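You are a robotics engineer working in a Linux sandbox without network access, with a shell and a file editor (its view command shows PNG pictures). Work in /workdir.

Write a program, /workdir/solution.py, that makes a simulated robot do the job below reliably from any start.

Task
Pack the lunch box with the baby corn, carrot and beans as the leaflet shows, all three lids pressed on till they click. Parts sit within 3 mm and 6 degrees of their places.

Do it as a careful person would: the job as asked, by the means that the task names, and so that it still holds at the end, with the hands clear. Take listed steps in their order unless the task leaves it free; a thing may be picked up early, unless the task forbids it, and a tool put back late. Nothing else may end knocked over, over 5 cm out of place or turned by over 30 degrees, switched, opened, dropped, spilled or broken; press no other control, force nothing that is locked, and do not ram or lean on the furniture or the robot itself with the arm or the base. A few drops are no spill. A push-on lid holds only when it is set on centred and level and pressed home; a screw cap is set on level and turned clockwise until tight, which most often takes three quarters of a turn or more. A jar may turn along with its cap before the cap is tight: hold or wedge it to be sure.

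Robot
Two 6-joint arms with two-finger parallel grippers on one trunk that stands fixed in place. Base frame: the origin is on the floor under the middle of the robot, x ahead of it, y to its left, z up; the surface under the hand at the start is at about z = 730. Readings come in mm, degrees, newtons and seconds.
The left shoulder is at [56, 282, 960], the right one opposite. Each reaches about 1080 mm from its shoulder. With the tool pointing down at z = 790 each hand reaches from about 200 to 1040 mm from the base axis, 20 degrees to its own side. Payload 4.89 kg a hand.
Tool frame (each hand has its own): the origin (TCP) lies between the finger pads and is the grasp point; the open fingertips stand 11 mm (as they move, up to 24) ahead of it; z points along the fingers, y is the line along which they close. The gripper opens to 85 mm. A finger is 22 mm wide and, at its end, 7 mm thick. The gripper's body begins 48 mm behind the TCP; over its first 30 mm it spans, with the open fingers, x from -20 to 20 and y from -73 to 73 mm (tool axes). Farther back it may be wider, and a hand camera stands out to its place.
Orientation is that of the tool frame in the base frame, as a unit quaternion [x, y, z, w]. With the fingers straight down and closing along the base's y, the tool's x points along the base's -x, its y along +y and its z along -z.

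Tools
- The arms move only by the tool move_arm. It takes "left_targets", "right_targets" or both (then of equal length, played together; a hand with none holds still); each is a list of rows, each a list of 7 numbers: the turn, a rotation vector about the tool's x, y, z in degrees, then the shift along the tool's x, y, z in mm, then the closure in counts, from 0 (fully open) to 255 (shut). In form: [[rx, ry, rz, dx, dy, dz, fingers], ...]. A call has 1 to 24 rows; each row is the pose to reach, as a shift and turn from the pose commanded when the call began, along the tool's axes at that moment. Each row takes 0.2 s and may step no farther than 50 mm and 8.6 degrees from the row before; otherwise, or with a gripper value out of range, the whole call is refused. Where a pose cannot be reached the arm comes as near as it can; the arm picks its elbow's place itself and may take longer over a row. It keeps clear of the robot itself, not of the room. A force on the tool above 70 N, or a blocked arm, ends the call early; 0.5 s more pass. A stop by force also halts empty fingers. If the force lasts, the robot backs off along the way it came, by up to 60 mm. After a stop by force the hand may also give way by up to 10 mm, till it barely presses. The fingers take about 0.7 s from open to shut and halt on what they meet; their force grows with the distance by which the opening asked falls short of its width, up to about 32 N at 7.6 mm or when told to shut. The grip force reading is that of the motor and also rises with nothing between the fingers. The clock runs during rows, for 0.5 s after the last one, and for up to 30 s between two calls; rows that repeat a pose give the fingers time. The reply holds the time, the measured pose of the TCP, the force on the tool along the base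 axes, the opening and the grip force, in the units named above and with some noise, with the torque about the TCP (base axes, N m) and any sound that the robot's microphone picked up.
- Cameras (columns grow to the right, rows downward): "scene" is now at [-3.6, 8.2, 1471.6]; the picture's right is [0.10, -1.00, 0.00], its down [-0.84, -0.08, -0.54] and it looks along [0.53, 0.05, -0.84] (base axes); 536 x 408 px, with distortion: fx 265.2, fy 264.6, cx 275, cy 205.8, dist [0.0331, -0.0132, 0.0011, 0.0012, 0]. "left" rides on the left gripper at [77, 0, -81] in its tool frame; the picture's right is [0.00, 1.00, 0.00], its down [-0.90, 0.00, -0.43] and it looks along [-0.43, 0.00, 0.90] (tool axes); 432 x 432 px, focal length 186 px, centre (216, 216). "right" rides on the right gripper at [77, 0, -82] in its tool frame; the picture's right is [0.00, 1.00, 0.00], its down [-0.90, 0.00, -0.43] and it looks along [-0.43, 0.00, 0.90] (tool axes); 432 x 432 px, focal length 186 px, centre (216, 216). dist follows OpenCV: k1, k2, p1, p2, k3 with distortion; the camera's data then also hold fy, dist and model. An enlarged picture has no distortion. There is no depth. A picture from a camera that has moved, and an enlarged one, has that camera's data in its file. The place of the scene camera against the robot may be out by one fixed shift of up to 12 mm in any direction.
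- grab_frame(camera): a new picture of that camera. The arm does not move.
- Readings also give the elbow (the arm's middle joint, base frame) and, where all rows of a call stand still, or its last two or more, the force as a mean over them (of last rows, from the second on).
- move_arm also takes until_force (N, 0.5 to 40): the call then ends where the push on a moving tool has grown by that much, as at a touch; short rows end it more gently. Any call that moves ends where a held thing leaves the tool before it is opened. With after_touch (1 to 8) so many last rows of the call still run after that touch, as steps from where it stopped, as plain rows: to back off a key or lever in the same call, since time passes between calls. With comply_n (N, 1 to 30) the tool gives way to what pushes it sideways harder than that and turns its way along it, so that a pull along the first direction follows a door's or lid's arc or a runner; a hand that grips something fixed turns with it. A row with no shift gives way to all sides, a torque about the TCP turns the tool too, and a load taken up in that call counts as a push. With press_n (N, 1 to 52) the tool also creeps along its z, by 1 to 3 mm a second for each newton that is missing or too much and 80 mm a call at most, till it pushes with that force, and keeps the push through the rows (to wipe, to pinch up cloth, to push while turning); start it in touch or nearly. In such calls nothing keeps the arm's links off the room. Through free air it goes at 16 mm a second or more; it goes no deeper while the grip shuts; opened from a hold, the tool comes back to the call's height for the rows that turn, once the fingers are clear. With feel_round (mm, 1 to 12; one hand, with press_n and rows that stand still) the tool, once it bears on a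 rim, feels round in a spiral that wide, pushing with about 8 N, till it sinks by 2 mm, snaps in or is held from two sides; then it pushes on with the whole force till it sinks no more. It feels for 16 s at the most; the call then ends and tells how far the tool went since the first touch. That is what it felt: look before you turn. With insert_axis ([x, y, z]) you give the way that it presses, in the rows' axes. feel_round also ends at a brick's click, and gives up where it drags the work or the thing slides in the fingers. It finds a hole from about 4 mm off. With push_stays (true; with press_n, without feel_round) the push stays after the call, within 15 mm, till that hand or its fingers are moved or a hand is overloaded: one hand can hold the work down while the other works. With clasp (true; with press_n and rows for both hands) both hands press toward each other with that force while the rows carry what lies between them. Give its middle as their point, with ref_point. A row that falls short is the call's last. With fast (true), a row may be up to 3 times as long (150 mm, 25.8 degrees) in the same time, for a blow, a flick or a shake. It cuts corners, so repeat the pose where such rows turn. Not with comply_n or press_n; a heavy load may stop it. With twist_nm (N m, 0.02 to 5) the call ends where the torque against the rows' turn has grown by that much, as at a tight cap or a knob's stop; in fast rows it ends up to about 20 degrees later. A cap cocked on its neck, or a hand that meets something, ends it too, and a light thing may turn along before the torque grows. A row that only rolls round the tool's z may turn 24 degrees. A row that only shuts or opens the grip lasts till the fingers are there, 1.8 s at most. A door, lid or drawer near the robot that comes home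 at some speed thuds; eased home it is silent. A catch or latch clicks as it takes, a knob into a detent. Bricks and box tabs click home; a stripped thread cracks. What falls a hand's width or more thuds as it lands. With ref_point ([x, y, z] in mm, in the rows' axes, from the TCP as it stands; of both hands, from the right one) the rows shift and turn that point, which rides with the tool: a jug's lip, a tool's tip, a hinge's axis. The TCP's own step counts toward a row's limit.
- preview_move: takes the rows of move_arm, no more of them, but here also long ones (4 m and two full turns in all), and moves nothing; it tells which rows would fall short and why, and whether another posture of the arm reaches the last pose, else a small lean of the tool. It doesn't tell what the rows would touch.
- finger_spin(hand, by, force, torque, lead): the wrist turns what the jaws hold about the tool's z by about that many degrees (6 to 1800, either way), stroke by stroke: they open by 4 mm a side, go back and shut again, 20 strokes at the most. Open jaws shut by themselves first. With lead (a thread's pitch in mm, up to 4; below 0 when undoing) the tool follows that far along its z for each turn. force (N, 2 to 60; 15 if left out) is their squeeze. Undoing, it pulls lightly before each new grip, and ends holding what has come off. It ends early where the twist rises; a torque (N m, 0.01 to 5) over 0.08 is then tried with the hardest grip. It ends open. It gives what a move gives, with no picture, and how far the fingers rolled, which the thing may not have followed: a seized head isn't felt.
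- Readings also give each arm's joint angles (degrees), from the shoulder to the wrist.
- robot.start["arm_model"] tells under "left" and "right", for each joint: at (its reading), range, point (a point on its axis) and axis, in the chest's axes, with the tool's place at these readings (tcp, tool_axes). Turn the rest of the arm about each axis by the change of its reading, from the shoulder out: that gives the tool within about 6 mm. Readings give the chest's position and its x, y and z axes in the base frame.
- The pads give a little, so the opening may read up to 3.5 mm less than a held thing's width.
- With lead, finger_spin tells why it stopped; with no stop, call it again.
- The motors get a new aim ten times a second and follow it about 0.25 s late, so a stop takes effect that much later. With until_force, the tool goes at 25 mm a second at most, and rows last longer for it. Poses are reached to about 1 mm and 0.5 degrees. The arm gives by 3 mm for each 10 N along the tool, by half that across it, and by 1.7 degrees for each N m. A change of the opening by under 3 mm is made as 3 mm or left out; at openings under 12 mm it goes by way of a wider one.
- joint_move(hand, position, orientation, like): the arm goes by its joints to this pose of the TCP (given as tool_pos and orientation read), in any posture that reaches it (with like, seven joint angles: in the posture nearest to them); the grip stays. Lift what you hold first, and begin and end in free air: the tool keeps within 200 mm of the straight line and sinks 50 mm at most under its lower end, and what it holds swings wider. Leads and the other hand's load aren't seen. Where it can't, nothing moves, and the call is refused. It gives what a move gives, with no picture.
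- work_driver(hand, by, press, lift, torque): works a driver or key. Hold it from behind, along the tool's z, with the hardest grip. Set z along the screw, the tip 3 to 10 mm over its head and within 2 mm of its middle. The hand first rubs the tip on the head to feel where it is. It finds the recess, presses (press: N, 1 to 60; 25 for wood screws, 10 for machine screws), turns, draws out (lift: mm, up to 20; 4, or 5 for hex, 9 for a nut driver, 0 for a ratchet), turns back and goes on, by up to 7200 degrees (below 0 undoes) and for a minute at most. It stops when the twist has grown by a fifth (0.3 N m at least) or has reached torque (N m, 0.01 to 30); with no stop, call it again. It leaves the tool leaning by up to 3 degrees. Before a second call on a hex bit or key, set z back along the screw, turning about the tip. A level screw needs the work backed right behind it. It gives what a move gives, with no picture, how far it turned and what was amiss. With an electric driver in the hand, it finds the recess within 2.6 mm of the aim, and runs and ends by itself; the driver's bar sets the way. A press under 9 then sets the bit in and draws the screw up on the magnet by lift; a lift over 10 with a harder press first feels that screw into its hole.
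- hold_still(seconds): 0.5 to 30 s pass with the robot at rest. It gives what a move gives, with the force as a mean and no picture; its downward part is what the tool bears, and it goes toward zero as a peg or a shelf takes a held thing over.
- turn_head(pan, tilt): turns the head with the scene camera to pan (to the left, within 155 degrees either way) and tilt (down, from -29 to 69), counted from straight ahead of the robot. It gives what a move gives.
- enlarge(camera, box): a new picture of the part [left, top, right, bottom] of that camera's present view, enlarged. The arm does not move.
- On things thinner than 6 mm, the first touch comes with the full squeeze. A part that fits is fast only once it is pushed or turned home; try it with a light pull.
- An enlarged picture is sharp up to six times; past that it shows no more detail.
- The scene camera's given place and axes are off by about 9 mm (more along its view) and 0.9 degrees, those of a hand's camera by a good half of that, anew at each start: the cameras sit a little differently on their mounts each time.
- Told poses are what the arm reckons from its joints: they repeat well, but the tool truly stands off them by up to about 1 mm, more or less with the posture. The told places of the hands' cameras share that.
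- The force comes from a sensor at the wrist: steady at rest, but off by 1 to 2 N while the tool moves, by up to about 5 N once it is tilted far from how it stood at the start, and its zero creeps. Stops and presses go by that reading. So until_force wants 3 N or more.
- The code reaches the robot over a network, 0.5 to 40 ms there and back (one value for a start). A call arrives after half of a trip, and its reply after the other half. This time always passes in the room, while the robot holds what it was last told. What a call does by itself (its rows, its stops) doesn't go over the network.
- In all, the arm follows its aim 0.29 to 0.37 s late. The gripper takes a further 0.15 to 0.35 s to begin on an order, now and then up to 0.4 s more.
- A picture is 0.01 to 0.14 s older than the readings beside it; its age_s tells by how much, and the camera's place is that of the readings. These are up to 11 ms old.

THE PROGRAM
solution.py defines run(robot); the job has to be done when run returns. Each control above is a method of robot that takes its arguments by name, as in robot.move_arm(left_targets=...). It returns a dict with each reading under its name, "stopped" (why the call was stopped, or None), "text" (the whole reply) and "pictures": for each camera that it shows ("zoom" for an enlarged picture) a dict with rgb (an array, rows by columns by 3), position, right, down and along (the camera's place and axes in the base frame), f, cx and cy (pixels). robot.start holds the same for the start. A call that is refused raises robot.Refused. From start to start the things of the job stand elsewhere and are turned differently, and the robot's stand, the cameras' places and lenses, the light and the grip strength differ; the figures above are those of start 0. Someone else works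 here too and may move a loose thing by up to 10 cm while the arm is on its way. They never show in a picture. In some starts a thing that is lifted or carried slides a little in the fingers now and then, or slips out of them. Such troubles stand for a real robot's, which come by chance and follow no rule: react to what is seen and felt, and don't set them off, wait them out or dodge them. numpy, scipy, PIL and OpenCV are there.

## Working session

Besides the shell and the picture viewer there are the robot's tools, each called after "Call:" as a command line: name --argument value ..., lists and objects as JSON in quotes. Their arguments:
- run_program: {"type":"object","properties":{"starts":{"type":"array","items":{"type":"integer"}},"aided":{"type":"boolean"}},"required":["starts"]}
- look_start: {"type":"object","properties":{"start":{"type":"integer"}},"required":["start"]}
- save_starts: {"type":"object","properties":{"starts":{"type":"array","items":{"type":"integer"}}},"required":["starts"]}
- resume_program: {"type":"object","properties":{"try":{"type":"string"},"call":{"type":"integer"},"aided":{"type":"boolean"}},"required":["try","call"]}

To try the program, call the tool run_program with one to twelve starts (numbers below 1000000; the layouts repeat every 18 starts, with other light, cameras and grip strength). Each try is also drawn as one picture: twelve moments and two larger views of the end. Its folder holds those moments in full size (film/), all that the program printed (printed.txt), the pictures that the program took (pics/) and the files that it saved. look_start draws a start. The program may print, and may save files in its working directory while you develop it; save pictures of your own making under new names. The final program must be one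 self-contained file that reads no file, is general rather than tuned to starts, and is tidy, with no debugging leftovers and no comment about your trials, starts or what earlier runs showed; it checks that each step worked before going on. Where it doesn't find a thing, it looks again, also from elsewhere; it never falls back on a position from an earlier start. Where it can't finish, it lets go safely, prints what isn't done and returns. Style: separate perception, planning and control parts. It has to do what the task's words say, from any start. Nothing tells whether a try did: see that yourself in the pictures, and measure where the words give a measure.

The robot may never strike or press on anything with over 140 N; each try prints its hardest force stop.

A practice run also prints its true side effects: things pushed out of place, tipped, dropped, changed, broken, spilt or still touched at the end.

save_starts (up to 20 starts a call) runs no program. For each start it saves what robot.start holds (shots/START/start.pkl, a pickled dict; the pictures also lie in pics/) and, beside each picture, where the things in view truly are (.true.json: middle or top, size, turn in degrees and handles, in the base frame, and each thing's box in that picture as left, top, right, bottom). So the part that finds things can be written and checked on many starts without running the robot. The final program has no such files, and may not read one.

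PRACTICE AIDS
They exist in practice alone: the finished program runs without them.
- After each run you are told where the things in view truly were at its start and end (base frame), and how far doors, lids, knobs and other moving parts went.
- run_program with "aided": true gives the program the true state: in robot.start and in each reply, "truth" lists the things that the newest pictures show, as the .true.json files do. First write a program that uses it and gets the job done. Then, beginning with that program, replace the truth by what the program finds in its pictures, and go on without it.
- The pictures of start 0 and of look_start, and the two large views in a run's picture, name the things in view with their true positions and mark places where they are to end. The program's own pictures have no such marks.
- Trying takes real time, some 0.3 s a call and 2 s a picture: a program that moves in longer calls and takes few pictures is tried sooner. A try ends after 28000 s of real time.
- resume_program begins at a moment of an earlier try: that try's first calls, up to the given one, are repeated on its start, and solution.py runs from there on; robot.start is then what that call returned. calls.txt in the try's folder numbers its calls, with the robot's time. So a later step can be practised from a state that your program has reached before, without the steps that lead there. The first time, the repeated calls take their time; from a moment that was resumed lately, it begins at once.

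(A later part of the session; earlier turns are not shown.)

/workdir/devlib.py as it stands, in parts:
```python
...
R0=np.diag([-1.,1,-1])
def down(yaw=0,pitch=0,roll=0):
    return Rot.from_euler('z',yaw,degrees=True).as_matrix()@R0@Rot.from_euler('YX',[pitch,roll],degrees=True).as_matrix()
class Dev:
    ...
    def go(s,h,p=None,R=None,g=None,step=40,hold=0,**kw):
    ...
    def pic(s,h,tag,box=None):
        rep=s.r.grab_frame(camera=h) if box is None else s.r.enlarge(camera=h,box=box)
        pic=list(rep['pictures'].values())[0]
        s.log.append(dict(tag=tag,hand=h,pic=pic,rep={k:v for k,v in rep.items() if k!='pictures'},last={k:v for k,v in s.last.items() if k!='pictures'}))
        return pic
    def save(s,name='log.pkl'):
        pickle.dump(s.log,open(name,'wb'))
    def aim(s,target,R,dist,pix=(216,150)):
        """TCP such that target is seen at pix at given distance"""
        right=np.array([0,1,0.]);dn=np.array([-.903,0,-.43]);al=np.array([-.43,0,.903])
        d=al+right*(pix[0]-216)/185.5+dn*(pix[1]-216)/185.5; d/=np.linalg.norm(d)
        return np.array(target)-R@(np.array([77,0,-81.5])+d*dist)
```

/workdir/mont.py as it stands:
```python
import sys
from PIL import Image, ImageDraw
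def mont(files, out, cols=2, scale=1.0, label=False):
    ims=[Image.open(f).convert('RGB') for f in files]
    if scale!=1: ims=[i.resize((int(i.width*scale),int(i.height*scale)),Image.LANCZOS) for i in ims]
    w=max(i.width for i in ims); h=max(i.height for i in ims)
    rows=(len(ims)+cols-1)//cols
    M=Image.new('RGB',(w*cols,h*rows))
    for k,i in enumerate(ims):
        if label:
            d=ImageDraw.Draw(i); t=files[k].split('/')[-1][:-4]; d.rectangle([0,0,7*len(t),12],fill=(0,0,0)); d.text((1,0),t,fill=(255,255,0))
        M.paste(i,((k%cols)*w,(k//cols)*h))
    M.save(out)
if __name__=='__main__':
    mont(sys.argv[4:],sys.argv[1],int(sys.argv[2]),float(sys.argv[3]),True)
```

Call:
run_program --starts '[0]' --aided true

```text
start 0: the program ran to its end; ended at 47 s after 43 calls; force stops 0; side effects: none; picture: runs/005_start0/film.png
truly, at the start (base frame, mm): divider middle [597.0, 55.0, 757.0], turned 0.0 degrees; divider middle [597.0, -95.0, 757.0], turned 0.0 degrees; baby corn cob middle [404.0, 251.0, 749.0], turned -67.0 degrees; carrot baton middle [475.0, 290.0, 748.0], turned 63.0 degrees; trimmed bean middle [585.0, 401.0, 735.0], turned 0.0 degrees; baby corn cob middle [542.0, 195.0, 749.0], turned 171.0 degrees; carrot baton middle [361.0, 390.0, 745.0], turned 76.0 degrees; trimmed bean middle [360.0, 41.0, 747.0], turned -57.0 degrees; baby corn cob middle [672.0, 286.0, 749.0], turned 27.0 degrees; carrot baton middle [367.0, -61.0, 748.0], turned -82.0 degrees; trimmed bean middle [455.0, 382.0, 747.0], turned -128.0 degrees; sauce pot middle [319.0, -265.0, 748.0], turned -138.0 degrees; short chopstick middle [365.0, -295.0, 754.0], turned -90.0 degrees; short chopstick middle [405.0, -295.0, 754.0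], turned -90.0 degrees; sauce pot lid middle [449.0, -344.0, 748.0], turned 179.0 degrees; lunch box lid middle [646.0, -342.0, 752.0], turned 7.0 degrees
truly, at the end (base frame, mm): divider middle [597.0, 55.0, 757.0], turned 0.0 degrees; divider middle [597.0, -95.0, 757.0], turned 0.0 degrees; baby corn cob middle [404.0, 251.0, 749.0], turned -67.0 degrees; carrot baton middle [475.0, 290.0, 748.0], turned 63.0 degrees; trimmed bean middle [585.0, 401.0, 735.0], turned 0.0 degrees; baby corn cob middle [542.0, 195.0, 749.0], turned 171.0 degrees; carrot baton middle [361.0, 390.0, 745.0], turned 76.0 degrees; trimmed bean middle [360.0, 41.0, 747.0], turned -57.0 degrees; baby corn cob middle [672.0, 286.0, 749.0], turned 27.0 degrees; carrot baton middle [367.0, -61.0, 748.0], turned -82.0 degrees; trimmed bean middle [455.0, 382.0, 747.0], turned -128.0 degrees; sauce pot middle [319.0, -265.0, 748.0], turned -138.0 degrees; short chopstick middle [365.0, -295.0, 754.0], turned -90.0 degrees; short chopstick middle [405.0, -295.0, 754.0], turned -90.0 degrees; sauce pot lid middle [449.0, -344.0, 748.0], turned 179.0 degrees; lunch box lid middle [646.0, -342.0, 752.0], turned 7.0 degrees
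l_pos', 'right_orientation', 'right_ft_force', 'right_torque', 'right_gripper_width', 'right_gripper_force', 'right_joint angles', 'right_elbow', "left joints allow a turn about the tool's z of", 'chest position', 'chest axes', 'head pan, tilt', 'truth', 'pictures']) dict_keys([])
0 0 0 (array([-0.25,  0.5 , -0.39]), array([-0.11,  0.  ,  0.  ])) 3.8 [27.7, 23.3, 0.0, 96.8, 120.0, 90.1, 27.7] 1.3753504753112793 0.3610517978668213
0 0 0 (array([-0.29, -0.1 ,  0.29]), array([0., 0., 0.])) 4.8 [27.4, 28.2, 0.0, 99.4, 127.6, 90.0, 27.4] 0.7940568923950195 0.29491162300109863
60 0 0 (array([-0.36, -0.05, -0.55]), array([-0.04, -0.16,  0.  ])) 7.1 [32.8, 27.0, 0.0, 96.2, 123.3, 90.2, -27.2] 1.422074556350708 0.5203356742858887
90 0 0 (array([ 0.  , -0.25,  0.21]), array([ 0.16, -0.  ,  0.  ])) 8.6 [34.5, 22.9, 0.0, 97.2, 120.2, 89.9, -55.5] 0.9233944416046143 0.32518577575683594
150 0 0 (array([ 0.05, -0.26,  0.55]), array([ 0.22, -0.06, -0.13])) 10.8 [35.2, 19.0, 0.0, 108.1, 127.3, 89.8, -114.8] 1.4944281578063965 0.367764949798584
0 20 0 (array([-0.28,  0.4 , -0.24]), array([-0.25,  0.04, -0.07])) 15.3 [23.2, 38.3, 0.0, 78.8, 98.5, 82.5, 22.1] 2.8661975860595703 0.7037181854248047
0 -20 0 (array([-0.14,  0.  ,  0.6 ]), array([ 0.02, -0.04, -0.11])) 17.0 [34.1, 18.5, 0.0, 114.8, 150.1, 101.1, 32.6] 1.0125842094421387 0.3992035388946533
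0 0 20 (array([-0.25, -0.08,  0.49]), array([-0.04,  0.02,  0.11])) 18.5 [37.5, 35.0, 0.0, 78.4, 100.9, 105.8, 39.2] 0.9407730102539062 0.6218581199645996
0 0 -20 (array([ 0.25,  0.08, -0.11]), array([-0.08, -0.13,  0.09])) 20.1 [15.2, 16.8, 0.0, 112.0, 134.4, 70.9, 16.0] 1.0124242305755615 0.3070521354675293
-60 0 0 (array([-0.16, -0.05,  0.75]), array([ 0.11,  0.2 , -0.1 ])) 22.4 [24.3, 19.5, 0.0, 107.5, 126.9, 89.8, 84.4] 1.3860094547271729 0.6863193511962891
-90 0 0 (array([-0.5 ,  0.25,  0.11]), array([ 0.  , -0.16, -0.  ])) 23.9 [25.3, 14.0, 0.0, 109.8, 124.0, 90.1, 115.3] 0.9108421802520752 0.3835940361022949
-130 0 0 (array([-0.57, -0.2 ,  0.05]), array([-0.06, -0.15, -0.2 ])) 25.5 [28.1, 14.1, 0.0, 115.1, 129.3, 90.2, 158.3] 0.9744875431060791 0.3858973979949951
dict_keys(['stopped', 'text', '1.54 times; it has an f, cx and cy of its own', 'truth'])
0 85.2 0.0 30.5
30 75.1 0.1 31.7
60 65.2 0.0 33.0
90 55.2 0.1 34.1
120 45.1 0.0 35.3
150 35.2 0.0 36.8
180 25.2 0.1 38.0
200 18.4 0.2 39.1
210 15.1 0.0 40.6
220 11.2 0.0 42.2
230 9.2 0.0 43.8
240 5.5 0.0 45.5
255 0.0 25.3 46.5
dict_keys(['stopped', 'text', 'taken', 'truth'])
```

```bash
cd /workdir; ls runs/005*; cut -c1-400 runs/005*/printed.txt | head -40
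```

```text
calls.txt
film
film.png
log.pkl
pics
printed.txt
solution.py
/workdir/runs/005_start0 ['.link', 'solution.py', 'printed.txt', 'pics']
clock: 1.5
left_tool_pos: [449.4, 399.5, 1049.9]
left_orientation: [0.004, 1.0, -0.002, 0.002]
left_ft_force: [0.1, 0.0, 0.5]
left_torque: [0.01, 0.01, -0.01]
left_gripper_width: 85.2
left_gripper_force: 0.0
left_joint angles: [-17.3, -16.3, 0.0, 117.5, 101.3, 89.7, -17.6]
left_elbow: [-52.1, 378.1, 1367.9]
right_tool_pos: [570.1, -263.1, 1074.0]
right_orientation: [0.0, 1.0, 0.0, 0.0]
right_ft_force: [-0.6, 0.2, 0.3]
right_torque: [-0.03, -0.09, -0.01]
right_gripper_width: 85.2
right_gripper_force: 0.0
right_joint angles: [2.6, 4.1, 0.0, 95.9, 100.0, 90.0, 2.5]
right_elbow: [89.9, -411.9, 1384.1]
left joints allow a turn about the tool's z of: [150.0, -190.0]
chest position: [-0.2, 0.0, 960.1]
chest axes: [[1.0, 0.0001, 0.0001], [-0.0001, 1.0, 0.0], [-0.0001, 0.0, 1.0]]
head pan, tilt: [5.6, 57.5] dict_keys(['stopped', 'text', 'clock', 'left_tool_pos', 'left_orientation', 'left_ft_force', 'left_torque', 'left_gripper_width', 'left_gripper_force', 'left_joint angles', 'left_elbow', 'right_tool_pos', 'right_orientation', 'right_ft_force', 'right_torque', 'right_gripper_width', 'right_gripper_force', 'right_joint angles', 'right_elbow', "left joints allow a turn abo
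0 0 0 (array([-0.25,  0.5 , -0.39]), array([-0.11,  0.  ,  0.  ])) 3.8 [27.7, 23.3, 0.0, 96.8, 120.0, 90.1, 27.7] 1.3753504753112793 0.3610517978668213
0 0 0 (array([-0.29, -0.1 ,  0.29]), array([0., 0., 0.])) 4.8 [27.4, 28.2, 0.0, 99.4, 127.6, 90.0, 27.4] 0.7940568923950195 0.29491162300109863
60 0 0 (array([-0.36, -0.05, -0.55]), array([-0.04, -0.16,  0.  ])) 7.1 [32.8, 27.0, 0.0, 96.2, 123.3, 90.2, -27.2] 1.422074556350708 0.5203356742858887
90 0 0 (array([ 0.  , -0.25,  0.21]), array([ 0.16, -0.  ,  0.  ])) 8.6 [34.5, 22.9, 0.0, 97.2, 120.2, 89.9, -55.5] 0.9233944416046143 0.32518577575683594
150 0 0 (array([ 0.05, -0.26,  0.55]), array([ 0.22, -0.06, -0.13])) 10.8 [35.2, 19.0, 0.0, 108.1, 127.3, 89.8, -114.8] 1.4944281578063965 0.367764949798584
0 20 0 (array([-0.28,  0.4 , -0.24]), array([-0.25,  0.04, -0.07])) 15.3 [23.2, 38.3, 0.0, 78.8, 98.5, 82.5, 22.1] 2.8661975860595703 0.7037181854248047
0 -20 0 (array([-0.14,  0.  ,  0.6 ]), array([ 0.02, -0.04, -0.11])) 17.0 [34.1, 18.5, 0.0, 114.8, 150.1, 101.1, 32.6] 1.0125842094421387 0.3992035388946533
0 0 20 (array([-0.25, -0.08,  0.49]), array([-0.04,  0.02,  0.11])) 18.5 [37.5, 35.0, 0.0, 78.4, 100.9, 105.8, 39.2] 0.9407730102539062 0.6218581199645996
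0 0 -20 (array([ 0.25,  0.08, -0.11]), array([-0.08, -0.13,  0.09])) 20.1 [15.2, 16.8, 0.0, 112.0, 134.4, 70.9, 16.0] 1.0124242305755615 0.3070521354675293
-60 0 0 (array([-0.16, -0.05,  0.75]), array([ 0.11,  0.2 , -0.1 ])) 22.4 [24.3, 19.5, 0.0, 107.5, 126.9, 89.8, 84.4] 1.3860094547271729 0.6863193511962891
-90 0 0 (array([-0.5 ,  0.25,  0.11]), array([ 0.  , -0.16, -0.  ])) 23.9 [25.3, 14.0, 0.0, 109.8, 124.0, 90.1, 115.3] 0.9108421802520752 0.3835940361022949
-130 0 0 (array([-0.57, -0.2 ,  0.05]), array([-0.06, -0.15, -0.2 ])) 25.5 [28.1, 14.1, 0.0, 115.1, 129.3, 90.2, 158.3] 0.9744875431060791 0.3858973979949951
dict_keys(['stopped', 'text', '1.54 times; it has an f, cx and cy of its own', 'truth'])
0 85.2 0.0 30.5
30 75.1 0.1 31.7
60 65.2 0.0 33.0
90 55.2 0.1 34.1
120 45.1 0.0 35.3
```

```bash
cd /workdir; ls runs/005*/pics | grep png | tr '\n' ' '; python3 mont.py tmp/a.png 4 0.9 $(ls runs/005*/pics/*.png | grep -v 000_)
```

```text
000_left.png 000_right.png 000_scene.png 003_zoom.png 005_zoom.png 008_zoom.png 010_zoom.png 012_zoom.png 015_zoom.png 017_zoom.png 019_zoom.png 021_zoom.png 024_zoom.png 026_zoom.png 028_zoom.png 032_right.png 038_right.png 044_right.png 050_right.png 
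```

View /workdir/tmp/a.png

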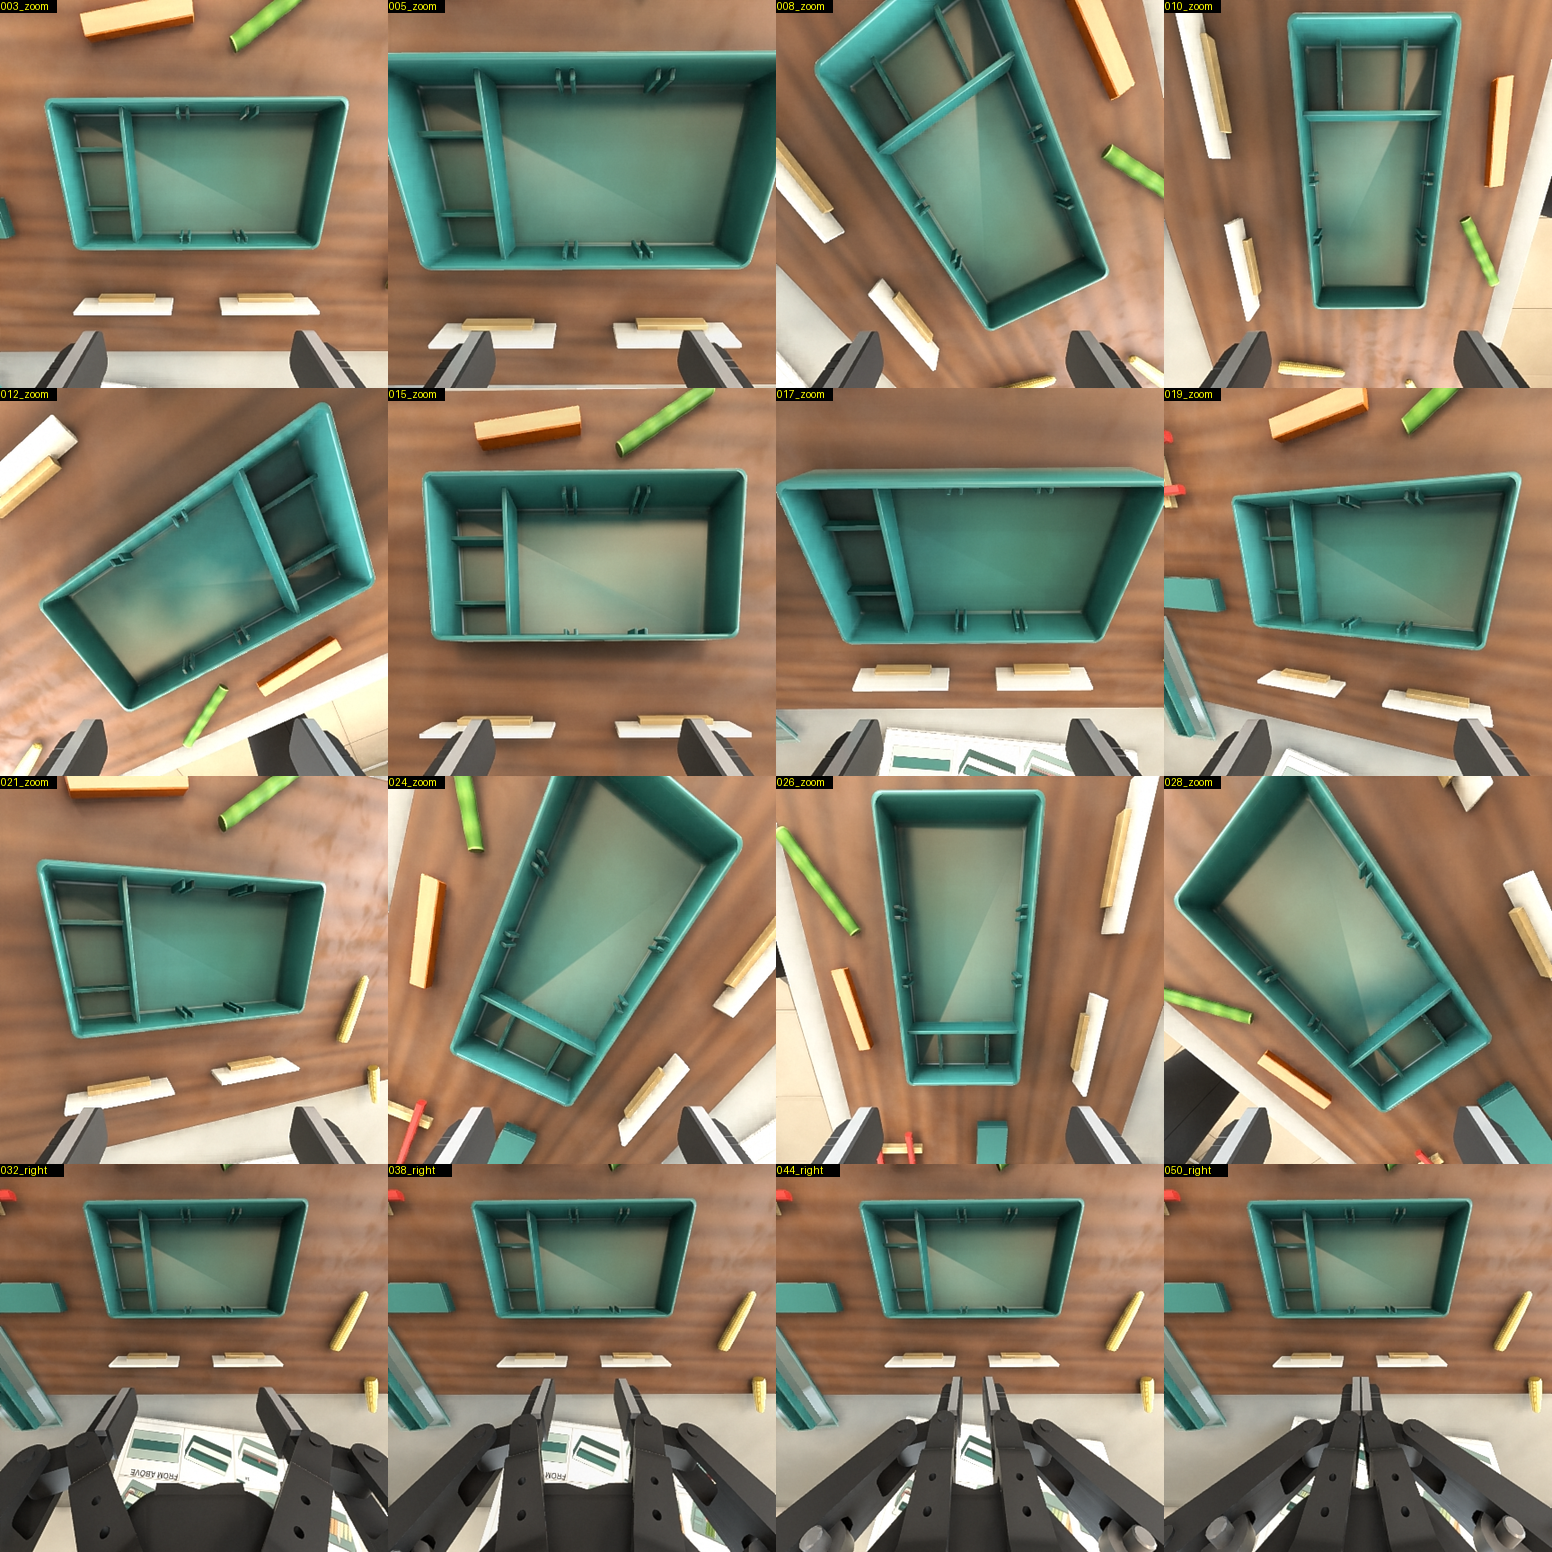

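```bash
cd /workdir; python3 -c "
from PIL import Image
a=Image.open('runs/005_start0/pics/003_zoom.png').crop((40,90,120,170)).resize((480,480),Image.NEAREST)
b=Image.open('runs/005_start0/pics/044_right.png').crop((176,225,256,305)).resize((480,480),Image.NEAREST)
c=Image.open('shots/6/pics/000_left.png').crop((60,60,140,140)).resize((480,480),Image.NEAREST)
M=Image.new('RGB',(1440,480));M.paste(a,(0,0));M.paste(b,(480,0));M.paste(c,(960,0));M.save('tmp/a.png')
import pickle,numpy as np
from scipy.spatial.transform import Rotation as Rot
L=pickle.load(open('runs/005_start0/log.pkl','rb'))
for e in L[:14]:
    p=e['pic'];R=Rot.from_quat(e['last']['right_orientation']).as_matrix();t=np.array(e['last']['right_tool_pos'])
    print(np.round(R.T@(p['position']-t),2),np.round(R.T@p['along'],4),np.round(R.T@p['right'],4),p['f'],p['cx'],p['cy'])
print(L[-1]['rep']['text'])
for s in range(0,18,3):
    st=pickle.load(open(f'shots/{s}/start.pkl','rb'))
    for h in ('left','right'):
        p=st['pictures'][h];R=Rot.from_quat(st[h+'_orientation']).as_matrix();t=np.array(st[h+'_tool_pos'])
        print(s,h,np.round(R.T@(p['position']-t),2),np.round(R.T@p['along'],4),np.round(R.T@p['right'],4))
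"
```

```text
[ 76.3   -0.96 -82.1 ] [-4.296e-01 -9.000e-04  9.030e-01] [-9.e-04  1.e+00  5.e-04] 286.2 216.0 317.8
[ 76.8  -0.8 -82. ] [-4.291e-01 -5.000e-04  9.032e-01] [-7.e-04  1.e+00  2.e-04] 286.2 216.0 317.8
[ 77.72  -0.9  -82.25] [-4.294e-01 -9.000e-04  9.031e-01] [-9.e-04  1.e+00  6.e-04] 286.2 216.0 317.8
[ 77.87  -0.5  -82.22] [-0.429   0.0011  0.9033] [-4.0e-04  1.0e+00 -1.4e-03] 286.2 216.0 317.8
[ 78.11   0.55 -81.88] [-4.316e-01  8.000e-04  9.021e-01] [-3.0e-04  1.0e+00 -1.1e-03] 286.2 216.0 317.8
[ 76.8   -0.9  -82.16] [-4.306e-01 -3.000e-04  9.026e-01] [-1.4e-03  1.0e+00 -4.0e-04] 286.2 216.0 317.8
[ 76.54  -0.98 -81.99] [-0.4295 -0.0012  0.9031] [-2.0e-04  1.0e+00  1.3e-03] 286.2 216.0 317.8
[ 76.57  -0.71 -81.78] [-4.300e-01 -1.000e-04  9.028e-01] [-2.2e-03  1.0e+00 -9.0e-04] 286.2 216.0 317.8
[ 76.87  -0.6  -82.2 ] [-0.4315 -0.0016  0.9021] [-0.0013  1.      0.0012] 286.2 216.0 317.8
[ 75.86  -0.2  -81.74] [-4.302e-01 -4.000e-04  9.027e-01] [-1.300e-03  9.999e-01 -1.000e-04] 286.2 216.0 317.8
[ 76.     0.63 -81.9 ] [-4.310e-01 -3.000e-04  9.024e-01] [-9.e-04  1.e+00 -2.e-04] 286.2 216.0 317.8
[ 76.59   0.89 -82.12] [-4.313e-01  4.000e-04  9.022e-01] [-3.e-04  1.e+00 -5.e-04] 286.2 216.0 317.8
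[ 76.3   -1.03 -82.  ] [-4.301e-01 -5.000e-04  9.027e-01] [-6.e-04  1.e+00  2.e-04] 185.5 216.0 216.0
[ 76.3   -1.03 -82.  ] [-4.301e-01 -5.000e-04  9.027e-01] [-6.e-04  1.e+00  2.e-04] 185.5 216.0 216.0
taken
0 left [ 77.2    0.17 -81.2 ] [-4.299e-01 -2.000e-04  9.029e-01] [-1.9e-03  1.0e+00 -7.0e-04]
0 right [ 76.7  -0.9 -82. ] [-4.297e-01 -8.000e-04  9.030e-01] [-1.e-03  1.e+00  5.e-04]
3 left [ 76.9   0.5 -81.4] [-0.4297 -0.0011  0.903 ] [7.0e-04 1.0e+00 1.5e-03]
3 right [ 77.5  -0.6 -82.1] [-4.294e-01 -2.000e-04  9.032e-01] [1.2e-03 1.0e+00 8.0e-04]
6 left [ 70.3   0.3 -67.1] [-4.299e-01  3.000e-04  9.029e-01] [ 3.e-04  1.e+00 -1.e-04]
6 right [ 76.3  -0.9 -82.2] [-4.308e-01  3.000e-04  9.025e-01] [ 1.e-04  1.e+00 -3.e-04]
9 left [ 77.46  -0.15 -81.25] [-0.432   0.      0.9019] [-6.e-04  1.e+00 -3.e-04]
9 right [ 76.1   0.2 -82. ] [-0.4319  0.0014  0.902 ] [ 0.0012  1.     -0.001 ]
12 left [ 75.5  -0.2 -79.4] [-4.309e-01 -4.000e-04  9.024e-01] [7.e-04 1.e+00 7.e-04]
12 right [ 77.     0.85 -82.2 ] [-0.431   0.001   0.9024] [ 1.4e-03  1.0e+00 -4.0e-04]
15 left [ 76.9  -0.4 -81.7] [-0.431  -0.0016  0.9023] [-0.0011  1.      0.0013]
15 right [ 77.1   0.7 -81.9] [-0.4315 -0.0012  0.9021] [-6.0e-04  1.0e+00  1.1e-03]
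```

View /workdir/tmp/a.png

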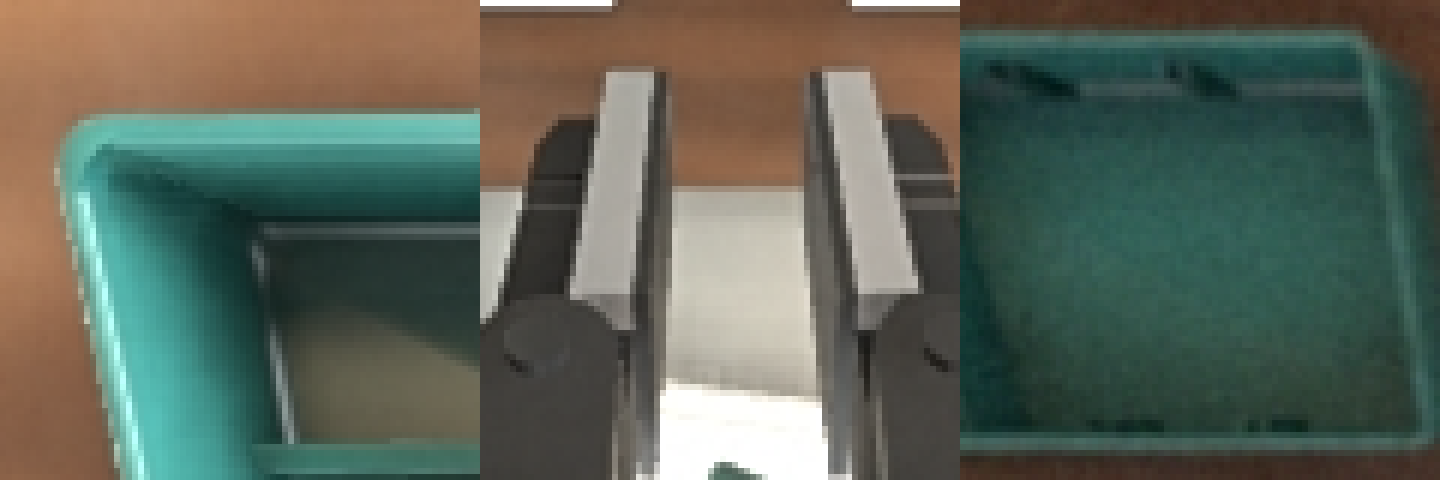

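```bash
cd /workdir; cat > vis0.py <<'EOF'
import numpy as np, cv2, pickle
from scipy.spatial.transform import Rotation as Rot
from scipy.optimize import least_squares
from scipy import ndimage as ndi
def rv(v): return Rot.from_rotvec(v,degrees=True).as_matrix()
class View:
    def __init__(s,pic,corr=None):
        s.rgb=pic['rgb']; s.img=s.rgb.astype(np.float32)
        A=np.array([pic['right'],pic['down'],pic['along']]).T
        u,_,v=np.linalg.svd(A); s.R0=u@v; s.p0=np.array(pic['position'],float)
        s.f0=pic['f']; s.c=np.array([pic['cx'],pic['cy']])-.5
        s.set(np.zeros(6) if corr is None else corr)
    def set(s,corr,extra=0,fs=1):
        s.R=s.R0@rv(corr[3:6]); s.p=s.p0+s.R0@corr[:3]+extra; s.f=s.f0*fs
    def proj(s,X):
        q=(np.asarray(X)-s.p)@s.R
        return q[...,:2]/q[...,2:]*s.f+s.c
    def ray(s,uv):
        uv=np.asarray(uv,float); d=np.concatenate([(uv-s.c)/s.f,np.ones(uv.shape[:-1]+(1,))],-1)@s.R.T
        return d
    def onz(s,uv,z):
        d=s.ray(uv); return s.p+d*((z-s.p[2])/d[...,2:])
    def sample(s,uv):
        sh=uv.shape[:-1]; m=uv.reshape(-1,sh[-1],2).astype(np.float32)
        return cv2.remap(s.img,m[...,0],m[...,1],cv2.INTER_LINEAR,borderMode=cv2.BORDER_REPLICATE).reshape(*sh,3)
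    def ortho(s,o,ex,ey,xr,yr,res):
        a=np.arange(xr[0],xr[1],res)+res/2; b=np.arange(yr[0],yr[1],res)+res/2
        X=np.array(o)+a[None,:,None]*np.array(ex)+b[:,None,None]*np.array(ey)
        uv=s.proj(X).astype(np.float32)
        return cv2.remap(s.rgb,uv[...,0],uv[...,1],cv2.INTER_CUBIC)
def rrect(a,b,r,z,n=5):
    P=[]
    for k,(sx,sy) in enumerate([(1,1),(-1,1),(-1,-1),(1,-1)]):
        t=np.radians(90*k+np.linspace(0,90,n))
        P.append(np.c_[sx*(a-r)+r*np.cos(t),sy*(b-r)+r*np.sin(t),np.full(n,z)])
    return np.vstack(P)
def teal(c): return (c[...,1]-c[...,0])/(c[...,1]+c[...,0]+20)
def outline_pts(v,X,score,reach,gap=4):
    uv=v.proj(X); idx=cv2.convexHull(uv.astype(np.float32),returnPoints=False)[:,0]
    I,J=idx,np.roll(idx,-1); L=np.linalg.norm(uv[J]-uv[I],axis=1); cum=np.r_[0,np.cumsum(L)]
    d=np.arange(gap/2,cum[-1],gap); k=np.searchsorted(cum,d)-1; t=(d-cum[k])/L[k]
    I,J=I[k],J[k]; P=uv[I]+(uv[J]-uv[I])*t[:,None]; T=(uv[J]-uv[I])/L[k][:,None]; N=np.c_[T[:,1],-T[:,0]]
    N*=np.sign(((P-uv.mean(0))*N).sum(1))[:,None]
    h,w=v.rgb.shape[:2]; ok=(P>3).all(1)&(P<[w-4,h-4]).all(1)
    I,J,t,P,N,T=I[ok],J[ok],t[ok],P[ok],N[ok],T[ok]
    o=np.arange(-reach-3,reach+3.01,.5)
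    C=sum(v.sample(P[:,None]+N[:,None]*o[None,:,None]+T[:,None]*q) for q in(-1,0,1))/3
    S=score(C); G=-ndi.gaussian_filter1d(S,2,axis=1,order=1)
    m=G[:,6:-6].argmax(1)+6; r=np.arange(len(m))
    W=C[r[:,None],m[:,None]+np.arange(-5,6)]
    ch=W-W.mean(2,keepdims=True)*.9
    a,b=ch[:,0],ch[:,-1]; al=((ch-b[:,None])*(a-b)[:,None]).sum(2)/(((a-b)**2).sum(1)[:,None]+1e-6)
    off=o[m]+(np.clip(al,0,1).sum(1)-5.5)*.5
    ok=G[r,m]>.012
    return I[ok],J[ok],t[ok],(P+N*off[:,None])[ok],N[ok]
def resid(v,X,m):
    I,J,t,Q,N=m; uv=v.proj(X); return ((uv[I]+(uv[J]-uv[I])*t[:,None]-Q)*N).sum(1)
EOF
cat > t3.py <<'EOF'
from vis0 import *
L=pickle.load(open('runs/005_start0/log.pkl','rb'))[:13]
V=[View(e['pic']) for e in L]
Rc=np.array([[0,1,0],[-.9026,0,-.4305],[-.4305,0,.9026]]).T
dl=[v.p0-v.R0@Rc.T@np.array([77,0,-81.5])-np.array(e['last']['right_tool_pos']) for v,e in zip(V,L)]
print(np.round(dl,2))
def model(x):
    X=np.vstack([rrect(x[10],x[11],x[13],0),rrect(x[10],x[11],x[13],x[12]-.7),rrect(x[10]-.7,x[11]-.7,x[13]-.7,x[12])])
    return X@rv([0,0,x[9]]).T+x[6:9]
for free in ([],[14],[15]):
  x=np.array([0,0,0,0,0,0,482,-20,742,0,53,103,45,5,0,1.])
  fr=list(range(14))+free
  for reach in (20,10,4,3,3):
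    for v,d in zip(V,dl): v.set(x[:6],d*x[14],x[15])
    M=[outline_pts(v,model(x),teal,reach) for v in V]
    def f(y):
        z=x.copy(); z[fr]=y; X=model(z); out=[]
        for v,m,d in zip(V,M,dl): v.set(z[:6],d*z[14],z[15]); out.append(resid(v,X,m))
        return np.concatenate(out)
    r=least_squares(f,x[fr],loss='soft_l1',f_scale=reach/10); x[fr]=r.x
  print(np.round(x,3).tolist(),r.fun.std(),np.median(abs(r.fun)),r.cost)
EOF
python3 t3.py
```

```text
[[ 0.62 -1.07  0.52]
 [ 0.08 -0.87  0.38]
 [ 0.47 -1.22  0.66]
 [ 0.42 -1.    0.59]
 [ 0.57 -1.04  0.48]
 [ 0.43 -0.98  0.56]
 [ 0.21 -1.1   0.5 ]
 [ 0.38 -0.68  0.5 ]
 [ 0.23 -1.02  0.47]
 [ 0.31 -1.11  0.21]
 [ 0.58 -1.04  0.44]
 [ 0.39 -0.96  0.69]
 [ 0.67 -1.1   0.47]]
[-1.511, 1.989, -0.983, -0.089, -0.213, 0.326, 473.624, -21.069, 744.436, -0.174, 53.229, 103.3, 41.874, 6.0, 0.0, 1.0] 0.43931275743619436 0.19835420773572776 144.86103252544558
[-1.732, 1.418, -1.244, -0.246, -0.101, 0.178, 473.322, -20.349, 744.649, 0.013, 53.202, 103.239, 41.451, 6.001, -0.717, 1.0] 0.3993048614170094 0.16936931410108486 118.09981733557407
[-1.565, 2.168, -1.116, -0.115, -0.183, 0.285, 473.59, -21.082, 743.933, -0.123, 53.407, 103.638, 42.546, 6.021, 0.0, 0.996] 0.4331871629642293 0.18939507051177762 140.58769919772885
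```

```bash
cd /workdir; cat > t4.py <<'EOF'
from vis0 import *
import json
from PIL import Image
def load(f):
    p=json.load(open(f+'.json')); p['rgb']=np.array(Image.open(f+'.png').convert('RGB')); return p
v=View(load('runs/002_start0/pics/001_zoom'))
uv=np.array([[55,317],[409,386],[481,85],[69,26]],float)
b=v.onz(uv[:2],732); print(b)
ex=(b[1]-b[0])/np.linalg.norm(b[1]-b[0]); n=np.cross([0,0,1],ex)
def f(x):
    up=n*x[0]+np.array([0,0,x[1]])
    return (v.proj(np.array([b[1]+up,b[0]+up]))-uv[2:]).ravel()
r=least_squares(f,[100,200]); print(r.x,r.fun); up=n*r.x[0]+np.array([0,0,r.x[1]]); N=np.cross(ex,up);N/=np.linalg.norm(N);print(N)
P=[]
for q in [(117,115),(210,130),(307,145),(405,160),(105,205),(190,220),(280,235),(378,250),(100,287),(185,302),(272,315),(365,330)]:
    d=v.ray(np.array(q,float)); P.append(np.round(v.p+d*((b[0]-v.p)@N)/(d@N)).tolist())
print(P)
EOF
python3 t4.py
```

```text
[[ 788.05689902  271.83168381  732.        ]
 [ 718.92865494 -137.06285847  732.        ]]
[146.86175405 256.11941185] [ 0.48086113  0.73650533  0.13246425 -0.63807942]
[-0.8553635   0.14460887  0.49743499]
[[887.0, 197.0, 924.0], [870.0, 98.0, 924.0], [853.0, -2.0, 924.0], [837.0, -100.0, 925.0], [844.0, 210.0, 846.0], [828.0, 115.0, 846.0], [812.0, 18.0, 847.0], [795.0, -85.0, 848.0], [801.0, 217.0, 770.0], [785.0, 118.0, 771.0], [770.0, 20.0, 774.0], [754.0, -82.0, 776.0]]
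```

```bash
cd /workdir; cat > exp2.py <<'EOF'
def run(robot):
    D=Dev(robot); h='right'
    D.go('left',[450,450,1050])
    P=[[887.0, 197.0, 924.0], [870.0, 98.0, 924.0], [853.0, -2.0, 924.0], [837.0, -100.0, 925.0], [844.0, 210.0, 846.0], [828.0, 115.0, 846.0], [812.0, 18.0, 847.0], [795.0, -85.0, 848.0], [801.0, 217.0, 770.0], [785.0, 118.0, 771.0], [770.0, 20.0, 774.0], [754.0, -82.0, 776.0]]
    R=down(-9.6,-45)
    D.go(h,[620,-100,1080],R)
    for k,p in enumerate(P):
        D.go(h,D.aim(p,R,200),R,hold=2)
        if k in (0,1,10): D.pic(h,f'leaf{k+1}',[156,90,276,210]); continue
        for a in (148,212):
            for b in (82,146):
                D.pic(h,f'leaf{k+1}',[a,b,a+72,b+72])
    D.go(h,[600,-200,950],down(0))
    for tag,c,size in [('lid',[646,-342,755],230),('cover',[512,-295,750],200),('plid',[449,-344,748],70),('chop',[385,-295,754],190),('pot',[319,-265,748],70),('div',[597,-95,757],120),('carrot',[367,-61,748],100),('bean',[360,41,747],100),('corn',[542,195,749],100)]:
        for yaw,pitch,roll in [(0,0,0),(90,0,0),(0,-30,0),(80,-30,0)]:
            R=down(yaw,pitch,roll); d=210
            D.go(h,D.aim(c,R,d),R,hold=2)
            s=int(max(36,size/2*200/d))
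            D.pic(h,tag,[216-s,150-s,216+s,150+s])
    for yaw,pitch,c in [(0,0,[520,0,765]),(0,0,[425,0,765]),(90,0,[520,0,765]),(90,0,[425,0,765]),(0,-30,[520,0,765]),(0,0,[473,-95,760]),(90,0,[473,-95,760]),(-90,-25,[473,-95,760])]:
        R=down(yaw,pitch); D.go(h,D.aim(c,R,180),R,hold=2); D.pic(h,'boxd',[156,90,276,210])
    D.save()
EOF
cat devlib.py exp2.py > solution.py
```

```text
(no output)
```

Call:
run_program --starts '[0]' --aided true

```text
start 0: the program ran to its end; ended at 143 s after 143 calls; force stops 0; side effects: none; picture: runs/006_start0/film.png
truly, at the start (base frame, mm): divider middle [597.0, 55.0, 757.0], turned 0.0 degrees; divider middle [597.0, -95.0, 757.0], turned 0.0 degrees; baby corn cob middle [404.0, 251.0, 749.0], turned -67.0 degrees; carrot baton middle [475.0, 290.0, 748.0], turned 63.0 degrees; trimmed bean middle [585.0, 401.0, 735.0], turned 0.0 degrees; baby corn cob middle [542.0, 195.0, 749.0], turned 171.0 degrees; carrot baton middle [361.0, 390.0, 745.0], turned 76.0 degrees; trimmed bean middle [360.0, 41.0, 747.0], turned -57.0 degrees; baby corn cob middle [672.0, 286.0, 749.0], turned 27.0 degrees; carrot baton middle [367.0, -61.0, 748.0], turned -82.0 degrees; trimmed bean middle [455.0, 382.0, 747.0], turned -128.0 degrees; sauce pot middle [319.0, -265.0, 748.0], turned -138.0 degrees; short chopstick middle [365.0, -295.0, 754.0], turned -90.0 degrees; short chopstick middle [405.0, -295.0, 754.0], turned -90.0 degrees; sauce pot lid middle [449.0, -344.0, 748.0], turned 179.0 degrees; lunch box lid middle [646.0, -342.0, 752.0], turned 7.0 degrees
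truly, at the end (base frame, mm): divider middle [597.0, 55.0, 757.0], turned 0.0 degrees; divider middle [597.0, -95.0, 757.0], turned 0.0 degrees; baby corn cob middle [404.0, 251.0, 749.0], turned -67.0 degrees; carrot baton middle [475.0, 290.0, 748.0], turned 63.0 degrees; trimmed bean middle [585.0, 401.0, 735.0], turned 0.0 degrees; baby corn cob middle [542.0, 195.0, 749.0], turned 171.0 degrees; carrot baton middle [361.0, 391.0, 745.0], turned 76.0 degrees; trimmed bean middle [360.0, 41.0, 747.0], turned -58.0 degrees; baby corn cob middle [672.0, 286.0, 749.0], turned 27.0 degrees; carrot baton middle [367.0, -61.0, 748.0], turned -82.0 degrees; trimmed bean middle [455.0, 382.0, 747.0], turned -128.0 degrees; sauce pot middle [319.0, -265.0, 748.0], turned -137.0 degrees; short chopstick middle [365.0, -295.0, 754.0], turned -90.0 degrees; short chopstick middle [405.0, -295.0, 754.0], turned -90.0 degrees; sauce pot lid middle [449.0, -344.0, 748.0], turned 179.0 degrees; lunch box lid middle [646.0, -342.0, 752.0], turned 7.0 degrees
```

```bash
cd /workdir; cat > t5.py <<'EOF'
from vis0 import *
from PIL import Image
L=pickle.load(open('runs/006_start0/log.pkl','rb'))
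def grid(ims,cols,out):
    while len(ims)%cols: ims.append(ims[0]*0)
    Image.fromarray(np.vstack([np.hstack(ims[i:i+cols]) for i in range(0,len(ims),cols)])).save(out)
if __name__=='__main__':
    grid([e['pic']['rgb'] for e in L if e['tag'] in('lid','cover','plid','pot')],4,'tmp/a.png')
    I=lambda t:[e['pic']['rgb'] for e in L if e['tag']==t]
    grid(I('boxd')+I('chop')[::3]+I('div')[2:]+I('bean')[:1]+I('carrot')[:1]+I('corn')[:2],4,'tmp/b.png')
EOF
python3 t5.py
```

```text
(no output)
```

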